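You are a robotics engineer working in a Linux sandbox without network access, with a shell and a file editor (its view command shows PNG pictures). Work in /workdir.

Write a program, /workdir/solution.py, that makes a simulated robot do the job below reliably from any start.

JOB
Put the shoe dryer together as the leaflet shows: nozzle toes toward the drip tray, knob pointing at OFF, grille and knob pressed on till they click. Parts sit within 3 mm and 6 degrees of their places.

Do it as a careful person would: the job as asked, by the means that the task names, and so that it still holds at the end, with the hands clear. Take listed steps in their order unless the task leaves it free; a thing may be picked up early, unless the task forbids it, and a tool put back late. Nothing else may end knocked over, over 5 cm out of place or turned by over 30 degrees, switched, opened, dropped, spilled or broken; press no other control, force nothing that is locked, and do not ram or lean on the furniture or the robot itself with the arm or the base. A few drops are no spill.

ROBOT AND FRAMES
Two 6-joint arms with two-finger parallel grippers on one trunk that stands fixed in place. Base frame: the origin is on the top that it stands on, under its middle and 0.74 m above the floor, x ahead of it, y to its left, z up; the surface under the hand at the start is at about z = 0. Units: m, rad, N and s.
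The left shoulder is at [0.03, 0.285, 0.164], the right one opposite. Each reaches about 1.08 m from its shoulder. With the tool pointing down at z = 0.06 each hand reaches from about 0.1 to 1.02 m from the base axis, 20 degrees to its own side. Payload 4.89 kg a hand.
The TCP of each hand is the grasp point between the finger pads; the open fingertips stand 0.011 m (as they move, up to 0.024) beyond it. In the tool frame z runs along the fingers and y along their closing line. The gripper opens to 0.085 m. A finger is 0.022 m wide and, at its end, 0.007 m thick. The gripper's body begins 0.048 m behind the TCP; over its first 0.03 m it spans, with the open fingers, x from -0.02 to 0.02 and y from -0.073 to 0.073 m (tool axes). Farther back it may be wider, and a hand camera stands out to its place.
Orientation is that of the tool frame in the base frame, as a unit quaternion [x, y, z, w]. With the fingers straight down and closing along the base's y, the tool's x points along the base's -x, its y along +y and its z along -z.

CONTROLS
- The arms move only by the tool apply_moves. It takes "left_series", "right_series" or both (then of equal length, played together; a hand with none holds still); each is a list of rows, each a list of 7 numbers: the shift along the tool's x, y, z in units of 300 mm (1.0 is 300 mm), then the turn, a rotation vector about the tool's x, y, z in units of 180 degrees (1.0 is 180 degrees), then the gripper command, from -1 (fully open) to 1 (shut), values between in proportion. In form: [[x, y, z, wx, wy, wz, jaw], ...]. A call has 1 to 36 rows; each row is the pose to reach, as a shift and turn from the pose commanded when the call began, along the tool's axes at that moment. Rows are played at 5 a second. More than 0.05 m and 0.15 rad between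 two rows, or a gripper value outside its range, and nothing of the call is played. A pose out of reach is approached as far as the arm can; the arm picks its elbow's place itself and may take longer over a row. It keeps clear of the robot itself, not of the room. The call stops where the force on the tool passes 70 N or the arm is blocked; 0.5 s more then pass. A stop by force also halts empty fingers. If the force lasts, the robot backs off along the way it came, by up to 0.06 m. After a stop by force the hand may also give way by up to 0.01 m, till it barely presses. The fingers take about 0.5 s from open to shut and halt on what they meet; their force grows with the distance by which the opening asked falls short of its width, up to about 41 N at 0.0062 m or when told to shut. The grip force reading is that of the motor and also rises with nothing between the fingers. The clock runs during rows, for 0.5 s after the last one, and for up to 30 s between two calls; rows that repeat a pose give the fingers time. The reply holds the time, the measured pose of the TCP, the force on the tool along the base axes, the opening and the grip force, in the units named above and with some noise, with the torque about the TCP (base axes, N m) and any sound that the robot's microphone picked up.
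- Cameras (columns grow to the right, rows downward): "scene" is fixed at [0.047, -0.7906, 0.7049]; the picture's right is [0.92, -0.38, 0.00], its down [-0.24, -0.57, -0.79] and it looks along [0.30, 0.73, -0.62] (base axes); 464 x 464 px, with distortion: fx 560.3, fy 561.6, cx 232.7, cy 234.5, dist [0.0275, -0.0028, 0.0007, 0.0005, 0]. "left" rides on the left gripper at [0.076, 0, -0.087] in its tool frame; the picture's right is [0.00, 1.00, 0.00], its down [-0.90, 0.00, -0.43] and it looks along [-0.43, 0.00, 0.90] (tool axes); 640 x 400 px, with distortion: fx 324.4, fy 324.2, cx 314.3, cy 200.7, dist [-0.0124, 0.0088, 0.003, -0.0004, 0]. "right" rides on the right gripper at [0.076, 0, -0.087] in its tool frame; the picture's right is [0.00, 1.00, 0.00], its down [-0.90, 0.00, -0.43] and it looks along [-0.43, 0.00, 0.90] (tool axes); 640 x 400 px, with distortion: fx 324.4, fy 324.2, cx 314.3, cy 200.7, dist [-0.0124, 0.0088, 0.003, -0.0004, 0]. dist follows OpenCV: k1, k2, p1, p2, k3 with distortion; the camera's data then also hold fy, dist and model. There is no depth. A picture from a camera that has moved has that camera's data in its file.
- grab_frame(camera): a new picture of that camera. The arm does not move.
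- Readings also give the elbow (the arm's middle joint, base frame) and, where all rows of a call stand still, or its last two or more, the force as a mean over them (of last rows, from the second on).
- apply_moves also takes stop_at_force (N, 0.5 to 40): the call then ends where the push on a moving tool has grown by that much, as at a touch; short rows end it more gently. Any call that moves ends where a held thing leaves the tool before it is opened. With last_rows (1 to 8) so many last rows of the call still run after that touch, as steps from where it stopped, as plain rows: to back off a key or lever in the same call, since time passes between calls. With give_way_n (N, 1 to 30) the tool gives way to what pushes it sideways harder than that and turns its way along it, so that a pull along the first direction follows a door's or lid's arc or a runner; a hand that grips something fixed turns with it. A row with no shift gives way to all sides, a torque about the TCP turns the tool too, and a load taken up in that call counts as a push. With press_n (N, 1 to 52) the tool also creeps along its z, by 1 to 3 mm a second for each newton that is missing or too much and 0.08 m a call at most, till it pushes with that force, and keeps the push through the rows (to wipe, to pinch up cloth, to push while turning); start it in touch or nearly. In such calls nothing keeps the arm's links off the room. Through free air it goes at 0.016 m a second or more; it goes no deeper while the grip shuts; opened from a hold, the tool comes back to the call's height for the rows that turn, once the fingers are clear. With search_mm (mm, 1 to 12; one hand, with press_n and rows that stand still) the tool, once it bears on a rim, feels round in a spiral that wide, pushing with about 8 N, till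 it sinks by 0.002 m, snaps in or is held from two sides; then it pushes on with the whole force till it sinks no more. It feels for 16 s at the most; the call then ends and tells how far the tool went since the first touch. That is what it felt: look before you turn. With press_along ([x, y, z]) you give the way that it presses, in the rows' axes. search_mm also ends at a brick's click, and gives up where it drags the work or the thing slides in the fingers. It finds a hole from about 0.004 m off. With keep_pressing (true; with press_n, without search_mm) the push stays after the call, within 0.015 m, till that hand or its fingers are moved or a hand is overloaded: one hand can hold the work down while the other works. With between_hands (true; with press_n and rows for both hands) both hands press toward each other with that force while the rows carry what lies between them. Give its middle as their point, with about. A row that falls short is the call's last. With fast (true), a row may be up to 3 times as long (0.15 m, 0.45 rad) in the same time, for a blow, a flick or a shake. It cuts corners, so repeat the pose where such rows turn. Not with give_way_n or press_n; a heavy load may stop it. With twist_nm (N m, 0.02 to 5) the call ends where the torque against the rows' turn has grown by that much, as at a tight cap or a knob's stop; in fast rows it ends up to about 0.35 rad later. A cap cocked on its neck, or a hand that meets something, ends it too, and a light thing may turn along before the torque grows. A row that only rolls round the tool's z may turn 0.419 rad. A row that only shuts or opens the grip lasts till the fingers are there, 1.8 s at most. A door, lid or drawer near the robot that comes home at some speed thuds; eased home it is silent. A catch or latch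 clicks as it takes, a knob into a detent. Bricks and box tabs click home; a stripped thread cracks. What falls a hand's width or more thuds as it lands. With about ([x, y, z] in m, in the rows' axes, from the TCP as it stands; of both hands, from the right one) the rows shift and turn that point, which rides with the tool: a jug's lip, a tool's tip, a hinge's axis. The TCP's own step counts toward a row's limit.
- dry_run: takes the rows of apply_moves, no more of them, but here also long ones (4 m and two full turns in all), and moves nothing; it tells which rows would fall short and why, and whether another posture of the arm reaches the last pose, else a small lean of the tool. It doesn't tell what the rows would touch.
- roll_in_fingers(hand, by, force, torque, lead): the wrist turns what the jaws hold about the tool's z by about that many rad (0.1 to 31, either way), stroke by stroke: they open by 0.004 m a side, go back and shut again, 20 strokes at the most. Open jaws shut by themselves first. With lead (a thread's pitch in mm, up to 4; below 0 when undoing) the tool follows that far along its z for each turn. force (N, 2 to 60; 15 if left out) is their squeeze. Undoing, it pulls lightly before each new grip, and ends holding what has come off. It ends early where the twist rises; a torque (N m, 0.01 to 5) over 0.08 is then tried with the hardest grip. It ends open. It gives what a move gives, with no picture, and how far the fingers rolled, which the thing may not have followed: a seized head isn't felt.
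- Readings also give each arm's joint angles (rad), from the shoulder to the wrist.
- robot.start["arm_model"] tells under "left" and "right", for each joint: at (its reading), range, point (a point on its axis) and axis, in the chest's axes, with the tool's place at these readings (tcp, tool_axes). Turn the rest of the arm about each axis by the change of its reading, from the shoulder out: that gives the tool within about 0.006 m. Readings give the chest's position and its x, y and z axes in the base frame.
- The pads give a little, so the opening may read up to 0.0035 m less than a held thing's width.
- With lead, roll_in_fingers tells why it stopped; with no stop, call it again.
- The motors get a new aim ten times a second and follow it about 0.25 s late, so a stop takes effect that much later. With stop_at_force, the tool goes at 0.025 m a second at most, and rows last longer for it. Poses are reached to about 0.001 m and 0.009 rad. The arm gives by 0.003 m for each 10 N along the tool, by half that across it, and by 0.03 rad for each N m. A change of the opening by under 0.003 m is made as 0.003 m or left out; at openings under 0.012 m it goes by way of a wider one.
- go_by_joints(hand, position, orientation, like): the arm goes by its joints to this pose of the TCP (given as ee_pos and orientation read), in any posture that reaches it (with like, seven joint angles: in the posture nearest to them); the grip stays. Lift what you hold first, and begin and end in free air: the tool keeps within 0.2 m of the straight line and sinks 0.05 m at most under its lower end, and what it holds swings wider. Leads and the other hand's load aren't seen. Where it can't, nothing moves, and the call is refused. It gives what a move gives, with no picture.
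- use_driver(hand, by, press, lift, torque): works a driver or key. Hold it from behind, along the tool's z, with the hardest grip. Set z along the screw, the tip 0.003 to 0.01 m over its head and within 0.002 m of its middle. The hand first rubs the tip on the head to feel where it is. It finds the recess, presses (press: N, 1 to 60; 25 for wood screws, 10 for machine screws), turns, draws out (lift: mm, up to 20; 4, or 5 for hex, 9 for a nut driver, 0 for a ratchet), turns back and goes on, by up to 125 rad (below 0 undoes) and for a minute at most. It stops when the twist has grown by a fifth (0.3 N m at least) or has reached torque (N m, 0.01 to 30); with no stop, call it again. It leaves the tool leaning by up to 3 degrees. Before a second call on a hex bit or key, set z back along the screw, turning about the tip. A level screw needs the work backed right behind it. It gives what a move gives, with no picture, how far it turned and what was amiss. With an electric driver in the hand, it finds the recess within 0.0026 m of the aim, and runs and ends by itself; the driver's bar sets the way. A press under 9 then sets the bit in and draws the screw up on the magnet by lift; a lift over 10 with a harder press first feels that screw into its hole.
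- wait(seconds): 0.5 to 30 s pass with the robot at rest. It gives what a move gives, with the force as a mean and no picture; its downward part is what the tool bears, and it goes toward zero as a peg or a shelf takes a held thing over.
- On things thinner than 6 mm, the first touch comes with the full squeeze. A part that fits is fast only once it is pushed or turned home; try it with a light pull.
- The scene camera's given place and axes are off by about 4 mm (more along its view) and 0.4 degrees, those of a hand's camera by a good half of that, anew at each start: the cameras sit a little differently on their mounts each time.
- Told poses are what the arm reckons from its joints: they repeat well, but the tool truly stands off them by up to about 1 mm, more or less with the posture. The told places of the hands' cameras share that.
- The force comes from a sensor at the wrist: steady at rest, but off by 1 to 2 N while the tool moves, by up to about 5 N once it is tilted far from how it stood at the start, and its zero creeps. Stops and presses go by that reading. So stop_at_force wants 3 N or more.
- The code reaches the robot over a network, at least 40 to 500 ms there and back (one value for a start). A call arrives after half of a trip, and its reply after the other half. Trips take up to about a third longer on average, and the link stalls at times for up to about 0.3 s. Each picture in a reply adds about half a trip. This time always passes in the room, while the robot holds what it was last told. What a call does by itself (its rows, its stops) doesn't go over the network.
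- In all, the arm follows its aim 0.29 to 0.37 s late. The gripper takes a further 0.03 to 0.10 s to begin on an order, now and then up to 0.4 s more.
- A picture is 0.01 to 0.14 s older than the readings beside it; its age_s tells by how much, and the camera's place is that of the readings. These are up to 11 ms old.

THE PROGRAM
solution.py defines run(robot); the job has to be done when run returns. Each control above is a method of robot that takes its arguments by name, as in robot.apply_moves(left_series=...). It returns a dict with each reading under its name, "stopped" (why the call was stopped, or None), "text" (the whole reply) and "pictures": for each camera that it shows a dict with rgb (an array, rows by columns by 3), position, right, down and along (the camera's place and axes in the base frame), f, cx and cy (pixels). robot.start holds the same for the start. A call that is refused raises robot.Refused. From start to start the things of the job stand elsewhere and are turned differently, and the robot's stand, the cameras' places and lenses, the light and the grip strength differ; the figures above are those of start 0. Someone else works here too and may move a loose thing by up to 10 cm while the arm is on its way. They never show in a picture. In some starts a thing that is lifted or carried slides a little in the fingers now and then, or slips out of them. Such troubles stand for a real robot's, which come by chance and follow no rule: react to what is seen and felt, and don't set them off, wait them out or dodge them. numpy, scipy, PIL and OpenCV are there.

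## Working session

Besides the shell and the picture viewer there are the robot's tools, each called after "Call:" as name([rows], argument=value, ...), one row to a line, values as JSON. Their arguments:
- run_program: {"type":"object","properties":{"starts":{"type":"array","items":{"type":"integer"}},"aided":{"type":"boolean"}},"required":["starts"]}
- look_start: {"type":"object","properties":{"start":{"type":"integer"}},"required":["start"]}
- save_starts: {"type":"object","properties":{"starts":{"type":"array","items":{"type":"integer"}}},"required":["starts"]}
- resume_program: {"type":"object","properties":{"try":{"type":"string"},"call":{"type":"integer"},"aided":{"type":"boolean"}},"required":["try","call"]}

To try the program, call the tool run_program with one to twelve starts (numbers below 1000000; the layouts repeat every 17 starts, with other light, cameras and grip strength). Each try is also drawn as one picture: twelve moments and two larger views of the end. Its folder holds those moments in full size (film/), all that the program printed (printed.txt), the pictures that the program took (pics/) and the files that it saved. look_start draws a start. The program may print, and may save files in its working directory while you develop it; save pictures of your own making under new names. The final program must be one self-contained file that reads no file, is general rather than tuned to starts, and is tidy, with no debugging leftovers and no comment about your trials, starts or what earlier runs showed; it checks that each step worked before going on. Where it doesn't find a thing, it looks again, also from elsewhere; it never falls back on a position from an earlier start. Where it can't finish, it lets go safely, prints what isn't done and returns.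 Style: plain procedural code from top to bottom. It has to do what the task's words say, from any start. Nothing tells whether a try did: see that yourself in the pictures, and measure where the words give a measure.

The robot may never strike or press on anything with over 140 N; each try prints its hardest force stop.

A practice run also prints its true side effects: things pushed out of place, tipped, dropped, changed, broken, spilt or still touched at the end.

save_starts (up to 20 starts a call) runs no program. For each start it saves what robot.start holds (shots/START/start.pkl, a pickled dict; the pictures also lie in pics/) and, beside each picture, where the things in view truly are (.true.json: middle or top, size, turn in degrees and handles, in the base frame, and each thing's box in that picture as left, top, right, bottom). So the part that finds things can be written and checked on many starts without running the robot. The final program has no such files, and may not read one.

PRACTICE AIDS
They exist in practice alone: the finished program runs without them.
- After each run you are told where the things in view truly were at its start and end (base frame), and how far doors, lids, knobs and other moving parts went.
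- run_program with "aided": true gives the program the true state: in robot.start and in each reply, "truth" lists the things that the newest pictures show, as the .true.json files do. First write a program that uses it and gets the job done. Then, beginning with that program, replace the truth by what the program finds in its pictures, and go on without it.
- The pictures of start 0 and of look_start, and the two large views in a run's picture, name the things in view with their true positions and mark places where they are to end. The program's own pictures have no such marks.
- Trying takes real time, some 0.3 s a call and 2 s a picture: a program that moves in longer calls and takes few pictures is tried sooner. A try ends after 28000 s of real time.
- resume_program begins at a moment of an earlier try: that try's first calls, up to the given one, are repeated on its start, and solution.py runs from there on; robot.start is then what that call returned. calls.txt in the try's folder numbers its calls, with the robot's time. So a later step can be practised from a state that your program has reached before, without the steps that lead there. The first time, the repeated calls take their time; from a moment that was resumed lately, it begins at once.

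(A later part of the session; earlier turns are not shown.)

```bash
cd /workdir; cat dev/p5_plan.py; cat dev/lg.sh; cat dev/x_dev.py
```

```text
# ---------------------------------------------------------------- planning grips

# Rounded prisms (x, y, half x, half y, low, high, rounding) that wrap each kind of thing.
BULK = {
    "body": [(0, 0, 0.16, 0.06, 0, 0.06, 0.012), (0, -0.086, 0.148, 0.034, 0, 0.014, 0), (0.07, -0.01, 0.003, 0.003, 0, 0.07, 0.003)]
    + [(0, y, 0.148, 0.003, 0, 0.025, 0) for y in (-0.117, -0.063)] + [(x, -0.09, 0.008, 0.03, 0, 0.025, 0) for x in (0.14, -0.14)]
    + [(x, 0, 0.015, 0.023, 0, 0.08, 0.006) for x in (0.12, -0.12)],
    "leaflet": [(0, 0, 0.21, 0.097, 0, 0.012, 0), (0, 0.047, 0.21, 0.05, 0, 0.16, 0)],
    "filter": [(0, 0, 0.007, 0.035, 0, 0.054, 0)],
    "wheel": [(0, 0, 0.032, 0.032, 0, 0.014, 0.032), (0, 0, 0.008, 0.008, 0.01, 0.027, 0.008)],
    "knob": [(0, 0, 0.016, 0.016, 0, 0.021, 0.016)],
    "grille": [(0, 0, 0.041, 0.041, 0, 0.01, 0.041), (0, 0, 0.009, 0.009, 0.006, 0.024, 0.009)],
    "tray": [(0, 0, 0.13, 0.0225, 0, 0.022, 0.003)],
    "tube": [(0, 0, 0.018, 0.026, 0, 0.095, 0.009)],
    "nozzle": [(0, -0.001, 0.02, 0.027, 0, 0.07, 0.009), (0, -0.024, 0.021, 0.03, 0.058, 0.099, 0.009)],
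}
ACROSS, ALONG, ENDS = [(1, 0, 0), (-1, 0, 0)], [(0, 1, 0), (0, -1, 0)], [(0, 0, 1), (0, 0, -1)]
AROUND = [(np.cos(angle), np.sin(angle), 0) for angle in np.radians(np.arange(0, 360, 15))]

# Where the fingers can take a part: the point, the closing lines, the width there, how far the fingertips go
# past the point, how low in the part's frame they may go (if it sets a limit), and how well the grip serves to fit it.
PINCHES = {
    "filter": [((0, 0, 0.048), ACROSS, 0.014, 0.007, 0, 1), ((0, 0, 0.034), ALONG, 0.0695, 0.005, 0, 0),
               ((0, 0, 0.027), ENDS, 0.0535, 0.005, 0, 0)] + [((0, y, 0.04), ACROSS, 0.014, 0.006, 0, 0) for y in (0, 0.022, -0.022)],
    "wheel": [((0, 0, 0.022), AROUND, 0.016, 0.006, 0.015, 1), ((0, 0, 0.003), AROUND, 0.064, 0.008, 0, 0)],
    "knob": [((0, 0, 0.011), AROUND, 0.031, 0.007, 0, 1), ((0, 0, 0.009), AROUND, 0.031, 0.002, 0, 0)],
    "grille": [((0, 0, 0.019), AROUND, 0.018, 0.005, 0.012, 1), ((0, 0, 0.0075), AROUND, 0.082, 0.007, 0, 0)],
    "tray": [((x, y, 0.018), [(0, way, 0)], 0.003, 0.0055, 0.005, float(x != 0))
             for x, way in ((0.05, -1), (-0.05, 1), (0, 1), (0, -1)) for y in (0.021, -0.021)]
    + [((x, 0, 0.012), ALONG, 0.045, 0.006, 0, 0) for x in (0.11, 0.05, 0, -0.05, -0.11)]
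    + [((x, 0.015 * side, 0.01), ENDS, 0.021, 0.004, 0, 0) for x in (0.05, -0.05) for side in (1, -1)],
    "tube": [((0, 0, 0.062), ACROSS, 0.036, 0.012, 0, 1), ((0, 0, 0.062), ALONG, 0.052, 0.012, 0, 0.5)]
    + [((0, y, z), ACROSS, 0.036, depth, 0, 0) for z in (0.045, 0.018) for y, depth in ((0, 0.008), (0.012, 0.003), (-0.012, 0.003))]
    + [((0, 0, z), ALONG, 0.052, depth, 0, 0) for z in (0.045, 0.018) for depth in (0.008, 0.0)],
    "nozzle": [((0, -0.011, 0.064), ACROSS[:1], 0.041, 0.015, 0, 1), ((0, -0.011, 0.064), ACROSS[1:], 0.041, 0.015, 0, 0.1),
               ((0, -0.003, 0.042), ACROSS, 0.039, 0.006, 0, 0), ((0, 0, 0.014), ACROSS, 0.036, 0.004, 0, 0),
               ((0, 0, 0.02), ALONG, 0.052, 0.005, 0, 0), ((0, 0, 0.014), ALONG, 0.052, 0.0, 0, 0)],
}

# The greatest lean, in degrees, at which a part that is let go on the table falls upright.
LEANS = {"filter": 0, "wheel": 60, "knob": 45, "grille": 60, "tray": 45, "tube": 15, "nozzle": 20}
TILTS = (0, 15, -15, 30, -30, 45, -45, 55, -55, 64, -64, 72, -72)
DRAG_OPENING = 0.012
RISE = 0.12
COLUMN = np.array([0, 0.012, 0.03, 0.055, 0.085, RISE])
CLUTTER = block(shift(), 1.0, 1.0, -0.1, 0.098)
HOME = {hand: np.array([-0.2 if hand == "right" else 0.0, -0.12, 1.62, 1.94, np.pi / 2, 0.0]) for hand in HANDS}
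PARKS = np.array([(pan, lift, elbow, lift + elbow + 0.8, np.pi / 2, 0) for pan in (-0.7, 0, 0.3, 0.65, 1.0, 1.4)
                  for lift, elbow in ((-0.05, 1.2), (-0.4, 1.3), (0.3, 0.7))])


def blocks_of(thing, berth=0.002):
    blocks = [block(thing["pose"] @ shift(x, y), *size, berth) for x, y, *size in BULK[thing["kind"]]]
    if thing["kind"] == "leaflet":
        blocks.append(block(thing["pose"] @ LEAFLET_FACE, 0.21, 0.15, -0.008, 0, 0, berth + 0.003))
    return blocks


def things_but(*left_out):
    """The things that stand about, without the given ones and those in a hand."""
    return [thing for thing in state["things"] if not any(thing is one for one in (*left_out, *state["held"].values()))]


def obstacles(*left_out):
    return [piece for thing in things_but(*left_out) for piece in blocks_of(thing)] + state["unknown"]


def part_balls(kind, pose):
    """Balls (x, y, z, radius) that fill a part at this pose."""
    balls = []
    for x, y, half_x, half_y, low, high, rounding in BULK[kind]:
        half = np.array([half_x, half_y, (high - low) / 2])
        radius = max(half.min(), 0.008)
        rows = [np.linspace(-1, 1, int(np.ceil(size / radius * 0.9))) * (size - radius) if size > radius * 1.12 else [0] for size in half]
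        points = np.stack(np.meshgrid(*rows), -1).reshape(-1, 3) + [x, y, (low + high) / 2]
        points = points[block_distance(block(shift(x, y), half_x, half_y, -1, 1, rounding), points) < -0.5 * radius]
        balls.append(np.c_[carry(pose, points), np.full(len(points), 1.15 * radius)])
    return np.concatenate(balls)


def load_balls(hand):
    part = state["held"].get(hand)
    return part_balls(part["kind"], part["in hand"]) if part else None


def grips_on(part, tilts):
    """The grips that the part offers as it lies, each with the tool's pose in the part's frame."""
    pose, grips = part["pose"], []
    for point, lines, width, depth, lowest, merit in PINCHES[part["kind"]]:
        site, balls = carry(pose, point), hand_balls(min(width + 0.011, FULL_OPEN))
        balls = balls[balls[:, 3] > (0.012 if lowest else 0)]
        floors = [(UP, site[2] - 0.002)] + [(pose[:3, 2], point[2] - lowest)] * (lowest > 0)
        for line in np.array(lines) @ pose[:3, :3].T:
            if abs(line[2]) > (0.3 if lines is AROUND else 0.72):
                continue
            frame = shift(*site)
            frame[:3, 2] = -pose[:3, 2] if is_upright(pose) else unit(line * line[2] - UP)
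            frame[:3, :2] = np.c_[np.cross(line, frame[:3, 2]), line]
            for tilt in tilts:
                tool, reach = frame @ turn("y", tilt), depth
                for normal, height in floors:
                    x, y, z = normal @ tool[:3, :3]
                    reach = min(reach, (height - 0.011 * abs(x) - (width / 2 + 0.016) * abs(y)) / -z if z < -0.2 else -1)
                tool = tool @ shift(z=reach - tip_reach(width))
                if reach > -0.005 and (model_distance(part["kind"], pose, carry(tool, balls[:, :3])) > balls[:, 3] - 0.002).all():
                    grips.append({"tool": inverse(pose) @ tool, "width": width, "tilt": tilt,
                                  "merit": merit * (tilt == 0 and is_upright(pose))})
    return grips


def above(tools, height):
    """Tool poses so far back along their way down, whose last stretch leans sideways as the fingers do."""
    tools = np.array(tools)
    tools[..., :3, 3] += height * UP - np.clip(height, 0, 0.03) * tools[..., :3, 1] * tools[..., 2:3, 1]
    return tools


def way_down(tool, first, last, step):
    """The poses over a tool pose from one height, which is left out, to another."""
    return [above(tool, height) for height in np.linspace(first, last, int(abs(last - first) / step + 0.99) + 1)[1:]]


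def column_joints(hand, tools, heights=COLUMN):
    """Joint angles for each tool pose at each of the heights above it."""
    lifted = np.stack([above(np.reshape(tools, (-1, 4, 4)), height) for height in heights], 1)
    return joints_for(hand, lifted).reshape(len(lifted), len(heights), 6)


def parks_for(hand):
    """The postures in which the arm can wait, with its balls in each."""
    parks = np.r_[HOME[hand][None], PARKS]
    parks = parks[clearance(hand, parks, obstacles() + [CLUTTER], FULL_OPEN) > 0.004]
    return [(joints, whole_arm(hand, joints)) for joints in parks]


def arm_gap(hand, joints, other_arm, loads=None):
    """For each row of joint angles, the gap that this arm and its load leave to the balls of the other arm."""
    tools, links = arm_shape(hand, joints)
    grip = hand_balls(FULL_OPEN)
    grip = grip[grip[:, 3] > 0.009]
    points = np.concatenate([links, grip[:, :3] @ np.swapaxes(tools[:, :3, :3], 1, 2) + tools[:, None, :3, 3]], 1)
    gaps = ball_distance(points, np.r_[LINK_RADII + 0.006, grip[:, 3] + 0.003], other_arm) - 0.021
    return gaps if loads is None else np.minimum(gaps, ball_distance(loads[..., :3], loads[0, :, 3], other_arm) - 0.008)


def column_room(hand, tools, opening, blocks, kind, poses):
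    """For each tool pose, the room that is left on the way straight up from it, the other arm making way.

    The hand lifts a part of the given kind from the pose that goes with that tool pose.
    """
    joints = column_joints(hand, tools)
    room = np.where(np.abs(np.diff(joints, axis=1)).max((1, 2)) < 0.5, 1.0, -1.0)
    for balked in state["balks"][hand]:
        room[np.abs((np.array(tools) - balked) * [1, 1, 1, 25]).max((1, 2)) < 0.5] = -1.0
    for level in range(len(COLUMN)):
        good = room > 0
        room[good] = np.minimum(room[good], clearance(hand, joints[good, level], blocks, opening))
    good = np.flatnonzero(room > 0)
    if len(good):
        rows, balls = joints[good][:, 1::2].reshape(-1, 6), part_balls(kind, np.eye(4))
        loads = np.array([np.c_[carry(poses[k], balls[:, :3]) + height * UP, balls[:, 3]] for k in good for height in COLUMN[1::2]])
        own = arm_shape(hand, rows)[1][:, SHOULDER_BALLS]
        own = np.concatenate([own, np.broadcast_to(LINK_RADII[SHOULDER_BALLS, None], own.shape[:2] + (1,))], 2)
        own = (ball_distance(loads[..., :3], balls[:, 3], own) - 0.008).reshape(-1, 3).min(1)
        gaps = [arm_gap(hand, rows, parked, loads).reshape(-1, 3).min(1) for _, parked in parks_for(OTHER[hand])]
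        room[good] = np.min([room[good], own, np.max(gaps, 0) - 0.004], 0)
    return room


def picks(hand, part, grips, blocks):
    """Those of the grips with which this hand can take the part, each with its opening and its score."""
    usable = []
    for width in {grip["width"] for grip in grips}:
        waiting = [grip for grip in grips if grip["width"] == width]
        for spare in (0.024, 0.011):
            if waiting:
                opening = min(width + spare, FULL_OPEN)
                cost = 0.45 * (width + 0.024 - opening)
                tools = [part["pose"] @ grip["tool"] for grip in waiting]
                room = column_room(hand, tools, opening, blocks, part["kind"], [part["pose"]] * len(tools))
                usable += [dict(grip, hand=hand, opening=opening, score=min(left, 0.012) - cost)
                           for grip, left in zip(waiting, room) if left > 0.001]
                waiting = [grip for grip, left in zip(waiting, room) if left <= 0.001]
    return usable


def turned_alike(kind, pose):
    """The poses in which a part sits as it does in the given one."""
    period = 360 if kind == "knob" else KINDS[kind][1] or 30
    return [pose @ turn("z", angle) for angle in range(0, 360, period)]


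def awkwardness(hand, tools):
    """A small cost for far reaches, reaches across and a twisted wrist."""
    joints = joints_for(hand, tools)
    return 0.001 * (np.abs(joints[:, 5]) + np.abs(joints[:, 0]) + 2 * np.abs(joints[:, 2] - 1.9))


def plan_fitting(part, seat):
    """The best way to take the part from above and bring it to its seat with the same grip, or None."""
    grips = [grip for grip in grips_on(part, [0]) if grip["merit"]]
    under = [state["body"]] + [thing for thing in state["things"] if thing.get("seat") is not None and thing["kind"] != "nozzle"
                               and np.linalg.norm(thing["pose"][:2, 3] - seat[:2, 3]) < 0.02]
    at_seat = np.linalg.norm(part["pose"][:2, 3] - seat[:2, 3]) < 0.006 and part["pose"][2, 3] > 0.008
    plans = []
    for hand in HANDS:
        usable = picks(hand, part, grips, obstacles(part, *under * int(at_seat)))
        options = [dict(grip, goal=goal) for grip in usable for goal in turned_alike(part["kind"], seat)
                   if part["kind"] != "tray" or (inverse(seat) @ goal @ grip["tool"])[1, 3] < 0]
        for width in {option["width"] for option in options}:
            group = [option for option in options if option["width"] == width]
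            ends = np.array([option["goal"] @ option["tool"] for option in group])
            _, first, same = np.unique(np.round(ends.reshape(-1, 16), 1) + 0, axis=0, return_index=True, return_inverse=True)
            room = column_room(hand, ends[first], width + 0.012, obstacles(part, *under), part["kind"],
                               [group[k]["goal"] for k in first])[same.ravel()]
            costs = awkwardness(hand, ends) + awkwardness(hand, [part["pose"] @ option["tool"] for option in group])
            plans += [dict(option, score=option["score"] + min(left, 0.015) + 0.012 * option["merit"] - cost)
                      for option, left, cost in zip(group, room, costs) if left > 0.001]
    return max(plans, key=lambda plan: plan["score"], default=None)


def free_spots(part):
    """Places on the table with room around them, the best first, each with its distance from the nearest thing."""
    grid = np.mgrid[0.12:state["far wall"] - 0.1:0.03, 0.08 - state["right edge"]:state["left wall"] - 0.1:0.03]
    spots = np.c_[grid.reshape(2, -1).T, np.zeros(grid[0].size)]
    room = np.min([block_distance(piece, spots + [0, 0, z]) for piece in FIXTURES + obstacles(part) for z in (0.005, 0.06)], 0)
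    size = np.linalg.norm(MODELS[part["kind"]]["half"][:2])
    from_arms = np.linalg.norm(np.abs(spots[:, :2]) - ARM_ROOT[:2], axis=1)
    scores = np.minimum(room, size + 0.05) + 0.3 * np.minimum(from_arms, 0.32) - 0.06 * np.linalg.norm(spots - middle(part), axis=1)
    chosen = []
    for k in np.argsort(-scores):
        if room[k] > min(size, 0.04) + 0.008 and all(np.linalg.norm(spots[k] - spot) > 0.05 for spot in chosen):
            chosen.append(spots[k])
    return chosen[:14]


def new_rests(part, grip, ups):
    """The rests, about the origin, into which the part can be turned with this grip."""
    kind, rests = part["kind"], []
    aside = unit(np.cross(grip["tool"][:3, 1], UP))
    for up in ups:
        if not KINDS[kind][1]:
            up = (*aside[:2] * np.hypot(*up[:2]), up[2])
        for same in [up, (-up[0], -up[1], up[2])] if KINDS[kind][1] < 360 and abs(up[2]) < 1 else [up]:
            rest = resting(kind, same)
            tool = rest @ grip["tool"]
            if abs(tool[2, 1]) < 0.1 and tool[2, 2] < -0.25:
                rests.append(rest)
    return rests


def stand_ups(part, grip):
    """The rests in which this grip can leave the part upright, or leaning so that it falls upright."""
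    back = -unit(grip["tool"][:2, 2])
    leans = [np.radians(lean) for lean in (0, 8, 15, 20, 30, 45, 60) if lean <= LEANS[part["kind"]]]
< truncated lines 257-270 >
...eturn shift(z=-pose[2, 3]) @ pose


def gaps_around(part, poses):
    """The gaps that the part would leave at the poses (columns) to the table's edges and to each obstacle (rows)."""
    balls = part_balls(part["kind"], np.eye(4))
    points = np.array([carry(pose, balls[:, :3]) for pose in poses])
    x, y = points[..., 0], points[..., 1]
    gaps = [x + 0.04, state["far wall"] - x, state["left wall"] - y, state["right edge"] + y]
    return (np.array(gaps + [block_distance(piece, points) for piece in FIXTURES + obstacles(part)]) - balls[:, 3]).min(2)


def plan_setting_down(part, options, helps):
    """A free spot for the part, by one of the options (grips, each with a rest), such that helps() accepts its pose there."""
    blocks = obstacles(part)
    for spot in free_spots(part) if options else ():
        plans = []
        for option in options:
            goals = np.array([shift(*spot) @ turn("z", yaw) @ option["rest"] for yaw in range(0, 360, 30)])
            gaps = gaps_around(part, goals).min(0)
            goals, gaps = goals[gaps > 0.008], gaps[gaps > 0.008]
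            if len(goals):
                tools, opening = goals @ option["tool"], min(option["width"] + 0.016, FULL_OPEN)
                room = column_room(option["hand"], tools, opening, blocks, part["kind"], goals)
                plans += [dict(option, goal=goal, score=option["score"] + min(left, 0.012) + 0.3 * min(gap, 0.03) - cost)
                          for goal, left, gap, cost in zip(goals, room, gaps, awkwardness(option["hand"], tools)) if left > 0.001]
        tried = []
        for plan in sorted(plans, key=lambda plan: -plan["score"]):
            pose = landed(part["kind"], plan["goal"])
            shape = pose[:3, :3] if KINDS[part["kind"]][1] else pose[:3, 2]
            if len(tried) < 4 and all(np.abs(shape - other).max() > 0.7 for other in tried):
                if helps(pose):
                    return plan
                tried.append(shape)
    return None


def plan_move(part, ups, helps):
    """A way to take the part and set it down in one of these rests (if none, upright), such that helps() accepts its new pose."""
    grips, options = grips_on(part, TILTS), []
    for hand in HANDS:
        found = []
        for grip in picks(hand, part, grips, obstacles(part)):
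            off_centre = np.linalg.norm((grip["tool"][:3, 3] - MODELS[part["kind"]]["middle"])[:2])
            for rest in new_rests(part, grip, ups) if ups else stand_ups(part, grip):
                slant = max(np.arccos(np.clip(-(pose @ grip["tool"])[2, 2], -1, 1)) for pose in (part["pose"], rest))
                lean = 0 if ups else np.degrees(np.arccos(min(rest[2, 2], 1))) / (LEANS[part["kind"]] + 1)
                cost = (0.012 * slant ** 3 + 0.012 * lean ** 2 + 0.03 * off_centre + 0.1 * grip["width"]
                        + 0.02 * abs((part["pose"] @ grip["tool"])[2, 1]))
                found.append(dict(grip, rest=rest, score=grip["score"] - cost))
        options += sorted(found, key=lambda option: -option["score"])[:8]
    return plan_setting_down(part, options, helps)


def with_pose(part, pose, question):
    """The answer to the question, asked as if the part stood at this pose."""
    now, part["pose"] = part["pose"], pose
    try:
        return question()
    finally:
        part["pose"] = now


def fingertips_on(part):
    """Tool poses in which the nearly shut fingers bear on top of the part, the upright ones first."""
    kind, pose = part["kind"], part["pose"]
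    column = part_balls(kind, pose)[:, :3].mean(0) + np.arange(0, 0.08, 0.001)[:, None] * UP
    top = column[np.argmax(model_distance(kind, pose, column) > 0)]
    tools = [shift(*top) @ turn("z", yaw) @ DOWN @ turn("y", tilt) @ shift(z=-tip_reach(DRAG_OPENING) - 0.0002 * abs(tilt))
             for tilt in (0, 20, -20, 40, -40) for yaw in range(0, 360, 30)]
    balls = hand_balls(DRAG_OPENING)
    balls = balls[balls[:, 3] > 0.012]
    return np.array([tool for tool in tools if (model_distance(kind, pose, carry(tool, balls[:, :3])) > balls[:, 3]).all()])


def plan_drag(part):
    """A way to draw a part that lies in a tight place along the table, under the fingertips, to where it can be gripped."""
    kind, pose, ways = part["kind"], part["pose"], []
    lengths = np.arange(0, 0.161, 0.01)
    for direction in np.array(AROUND):
        gaps = gaps_around(part, [shift(*length * direction) @ pose for length in lengths])
        free = np.cumprod((gaps > np.minimum(gaps[:, :1], 0.003) - 0.001).all(0))
        ways += [(min(gaps[:, k].min(), 0.035) - 0.12 * lengths[k], lengths[k] * direction) for k in range(3, free.sum(), 3)]
    tools, blocks, plans = fingertips_on(part), obstacles(part), []
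    for _, way in sorted(ways, key=lambda way: -way[0])[:24] if len(tools) else ():
        options = []
        for hand in HANDS:
            room = [column_room(hand, step @ tools, DRAG_OPENING, blocks, kind, [step @ pose] * len(tools))
                    for step in (shift(*share * way) for share in (0, 0.33, 0.67, 1))]
            options += [{"hand": hand, "tool": inverse(pose) @ tool, "way": way, "score": min(left, 0.012) - 0.03 * tool[2, 2]}
                        for tool, left in zip(tools, np.min(room, 0)) if left > 0.001]
        if options:
            plans.append(max(options, key=lambda option: option["score"]))
            moved = dict(part, pose=shift(*way) @ pose)
            if any(len(picks(hand, moved, grips_on(moved, TILTS[:5]), blocks)) > 1 for hand in HANDS):
                return plans[-1]
    return plans[0] if plans else None


def plan_help(part, seat):
    """A part, and a move or a drag for it, after which the given part is easier to fit; or None."""
    def stand_up():
        return plan_move(part, (), lambda pose: with_pose(part, pose, lambda: plan_fitting(part, seat)))

    plan, ups = stand_up(), KINDS[part["kind"]][2][1:]
    if not stands_on_table(part["pose"]):
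        for up in ups:
            plan = plan or plan_move(part, [up], lambda pose: with_pose(part, pose, stand_up))
        plan = plan or plan_move(part, ups, lambda pose: np.linalg.norm(pose[:2, 3] - part["pose"][:2, 3]) > 0.1)
        if not plan and carry(part["pose"], MODELS[part["kind"]]["corners"])[:, 2].min() < 0.006:
            plan = plan_drag(part)
    if plan:
        return part, plan
    loose = [thing for thing in things_but(part) if thing["kind"] in PINCHES and thing.get("seat") is None]
    gaps = [min(block_distance(piece, middle(part)) for piece in blocks_of(thing)) for thing in loose]
    for k in np.argsort(gaps)[:3]:
        near = loose[k]
        plan = gaps[k] < 0.14 and plan_move(near, (), lambda pose: np.linalg.norm(pose[:2, 3] - middle(part)[:2]) > 0.17)
        if plan:
            return near, plan
    plan = stands_on_table(part["pose"]) and plan_drag(part)
    return (part, plan) if plan else None
#!/bin/bash
# lg.sh RUN FROM TO [exclude-regex]
awk -v a=$2 -v b=$3 '{n=substr($0,2,4); gsub(/[^0-9 ]/,"",n); split(n,p," "); if (p[1]+0>=a && p[1]+0<=b) print}' /workdir/runs/$1/log.txt | grep -v "${4:-hold_at\|view }" | sed 's/fill_seat\///; s/stopped in row//; s/the force on the tool changed by as.*//; s/(\(left\|right\) hand)://; s/stop_at_force/saf/; s/  */ /g; s/, /,/g' | cut -c1-${W:-170}


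# ================================================================ dev wrapper
import pickle, time, traceback, sys, copy, builtins
_LOG = open("log.txt", "w")
_REC = []
_KIND = {'dryer body': 'body', 'fan wheel': 'wheel', 'charcoal filter': 'filter', 'drip tray': 'tray', 'air tube': 'tube',
         'shoe nozzle': 'nozzle', 'fan grille': 'grille', 'timer knob': 'knob', 'dryer leaflet': 'leaflet'}
_N = [0]
def _log(*a):
    _LOG.write(f"[{_N[0]:3d} {state['reading'].get('time_s', 0):6.1f}] " + " ".join(map(str, a)) + "\n"); _LOG.flush()
def print(*a):
    _log("PRINT", *a); builtins.print(f"[{state['reading'].get('time_s', 0):.0f}]", *a)
def _p(P):
    return f"{np.round(P[:3, 3] * 1000, 1).tolist()} yaw {heading(P):.1f} tilt {np.degrees(np.arccos(np.clip(abs(P[2, 2]), 0, 1))):.1f}"
def _d(A, B):
    d = difference(A, B); return f"{np.round(d[:3] * 1000, 2).tolist()} {np.round(np.degrees(d[3:]), 2).tolist()}"
class _Robot:
    def __init__(s, r): s.r = r; s.start = r.start; s.Refused = r.Refused
    def apply_moves(s, **k):
        _N[0] += 1
        h = 'left' if 'left_series' in k else 'right'
        try: o = s.r.apply_moves(**k)
        except Exception as e: _log('   REFUSED', e, k); raise
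        who = [f.name for f in traceback.extract_stack()[-7:-1] if f.name not in ('play', 'w', 'run', '<module>', 'assemble')]
        state['reading'] = o
        _log('    ', h[0], '/'.join(who[-3:]), len(k[h + '_series']), {a: b for a, b in k.items() if 'series' not in a and a != 'press_along'} or '',
             np.round(np.array(o[h + '_ee_pos']) * 1000, 1).tolist(), 'F', o.get(h + '_mean force', o[h + '_ft_force']), 'T', o[h + '_ft_torque'], 'w', o[h + '_grip_width'],
             ('STOP ' + o['stopped'][:90]) if o['stopped'] else '', ('HEARD ' + str(o['heard'])) if o.get('heard') else '')
        if 'search_mm' in k: _log('      ', o['text'][:600].replace('\n', ' '))
        return o
    def grab_frame(s, camera):
        _N[0] += 1
        o = s.r.grab_frame(camera=camera)
        who = [f.name for f in traceback.extract_stack()[-7:-1] if f.name not in ('take_view', 'w', 'run', '<module>', 'assemble')]
        c = dict(o['pictures'][camera]); rgb = c.pop('rgb')
        c.update(png=cv2.imencode('.png', np.asarray(rgb)[..., ::-1])[1].tobytes(), hand=camera, tag='/'.join(who[-3:]), call=_N[0], truth=o.get('truth'),
                 reading={k: v for k, v in state['reading'].items() if k not in ('pictures', 'truth', 'arm_model')},
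                 state=copy.deepcopy({k: v for k, v in state.items() if k not in ('robot', 'reading')},
                                     {id(t['as gripped'][1]): None for t in state['things'] + list(state['held'].values()) if 'as gripped' in t}))
        _REC.append(c); _log('     view', len(_REC) - 1, camera, c['tag'], 'age', c.get('age_s'))
        _TRUTH[:] = o.get('truth') or []
        return o
    def dry_run(s, **k):
        _N[0] += 1
        o = s.r.dry_run(**k)
        if 'short' in o['text']: _log('     DRY', o['text'][:300])
        return o
    def __getattr__(s, n): return getattr(s.r, n)
_TRUTH = []
def _truth(kind, P):
    c = carry(P, MODELS[kind]['middle'])
    ts = [t for t in _TRUTH if _KIND.get(t['name']) == kind]
    if not ts: return ''
    t = min(ts, key=lambda t: np.linalg.norm(t['centre'] - c))
    Q = shift(*t['centre'][:2], t['foot_top_z'][0]) @ turn('z', t['yaw']) @ shift(y={'body': .03, 'nozzle': .014}.get(kind, 0))
    return f"TRUE {np.round(Q[:3, 3] * 1000, 0).tolist()} yaw {t['yaw']} tilt {t['tilt']}"
def _wrap(name, before=None, after=None):
    f = globals()[name]
    def w(*a, **k):
        t0 = time.process_time(); b = before(*a, **k) if before else None
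        try: o = f(*a, **k)
        except Trouble as e:
            _log(' !', name, e); raise
        if after: after(o, b, time.process_time() - t0, *a, **k)
        return o
    globals()[name] = w
def _things(*a, **k):
    for t in state['things']: _log('   thing', t['kind'], _p(t['pose']), 'worth %.2f' % t['worth'], 'seat', t.get('seat'))
    _log('   walls', state['far wall'], state['left wall'], state['right edge'])
_LASTFIT = [None]
_wrap('fit_model', after=lambda o, *a, **k: _LASTFIT.__setitem__(0, o))
_wrap('explore', after=_things); _wrap('find_lost', before=lambda: missing(), after=lambda o, b, t: b and _log('  still missing', missing()))
_wrap('calibrate', after=lambda o, b, t, h, *a: _log('  calibrate', h, _d(state['mount'][h], state['told mount'][h]), 'body', _p(o[0]), 'agree %.2f' % o[1], 'cpu %.1f' % t))
_wrap('fill_seat', before=lambda n: _log('SEAT', n, SEATS[n][0]))
_wrap('take', before=lambda p, pl: _log(' take', p['kind'], _p(p['pose']), pl['hand'], 'tilt', pl['tilt'], 'width', pl['width'], 'open %.3f' % pl['opening'], 'score %.4f' % pl['score'], 'goal', _p(pl['goal'])))
_wrap('note_grip', before=lambda h: state['held'][h]['in hand'], after=lambda o, b, t, h: _log('  grip', _d(state['held'][h]['in hand'], b), 'sup %.2f seen %.2f' % (_LASTFIT[0]['support'], _LASTFIT[0]['seen']), _p(held_pose(h)), _truth(state['held'][h]['kind'], held_pose(h))))
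_wrap('measure_held', before=lambda h, v: state['held'][h]['in hand'], after=lambda o, b, t, h, v: _log('  held', _d(state['held'][h]['in hand'], b) if (state['held'][h]['in hand'] != b).any() else 'same', _p(held_pose(h)), _truth(state['held'][h]['kind'], held_pose(h))))
_wrap('measure_body', before=lambda v: state['body']['pose'], after=lambda o, b, t, v: _log('  body', _d(state['body']['pose'], b), 'sup %.2f seen %.2f' % (_LASTFIT[0]['support'], _LASTFIT[0]['seen']), _p(state['body']['pose']), _truth('body', state['body']['pose'])))
_wrap('fit_seated', after=lambda o, b, t, v, p: _log('  seated', p['kind'], _p(inverse(state['body']['pose']) @ o['pose']), 'sup %.2f seen %.2f' % (o['support'], o['seen']), _p(o['pose']), _truth(p['kind'], p['pose'])))
_wrap('fit_at_seat', after=lambda o, b, t, v, k, n, p: _log('  at seat', k, n, o['home'], 'sup %.2f seen %.2f worth %.2f' % (o['support'], o['seen'], o['worth']), _p(inverse(state['body']['pose']) @ o['pose']), _truth(k, o['pose'])))
_wrap('lose', before=lambda t: _log('  LOSE', t['kind'], _p(t['pose']), 'sup %.2f seen %.2f' % (_LASTFIT[0]['support'], _LASTFIT[0]['seen']), _LASTFIT[0].get('worth')))
_wrap('go', after=lambda o, b, t, h, T, *a, **k: None if o and t < 3 else _log('  go', h, o, _p(T), 'cpu %.1f' % t))
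_wrap('plan_help', after=lambda o, b, t, *a: _log('  plan_help', bool(o), 'cpu %.1f' % t))
_wrap('detect_closely', after=lambda o, b, t, v, k, *a: _log('  closely', k, len(v), _p(o['pose']), 'up %.2f worth %.2f' % (o['pose'][2, 2], o['worth']), np.round(middle(o) * 1000), _truth(k, o['pose']), 'cpu %.0f' % t))
_wrap('detect_roughly', after=lambda o, b, t, v, k, *a: _log('  roughly', k, len(v), o is not None and _p(o), 'cpu %.0f' % t))
_wrap('drag', before=lambda p, pl: _log(' DRAG', p['kind'], _p(p['pose']), pl['hand'], pl['way'].round(3), _p(p['pose'] @ pl['tool'])))
_wrap('recover', before=lambda: _log('RECOVER')); _wrap('inspect', before=lambda: _log('INSPECT')); _wrap('leave', before=lambda: _log('LEAVE'))
_PECKS = {}
_wrap('press', before=lambda h, f, r, *a, **k: _PECKS.__setitem__(state['held'][h]['kind'], _PECKS.get(state['held'][h]['kind'], 0) + (f == 6) + 10 * (f == 12) + 100 * (f == 10)))
_run = run
def run(robot):
    t0 = time.time()
    try: _run(_Robot(robot))
    except BaseException:
        print(traceback.format_exc()[-1500:])
    finally:
        pickle.dump(_REC, open('rec.pkl', 'wb'))
        if 'body' in state: _things()
        builtins.print('pecks', _PECKS, 'views', len(_REC), 'calls', _N[0], 'real %.0f cpu %.0f' % (time.time() - t0, time.process_time()))
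```

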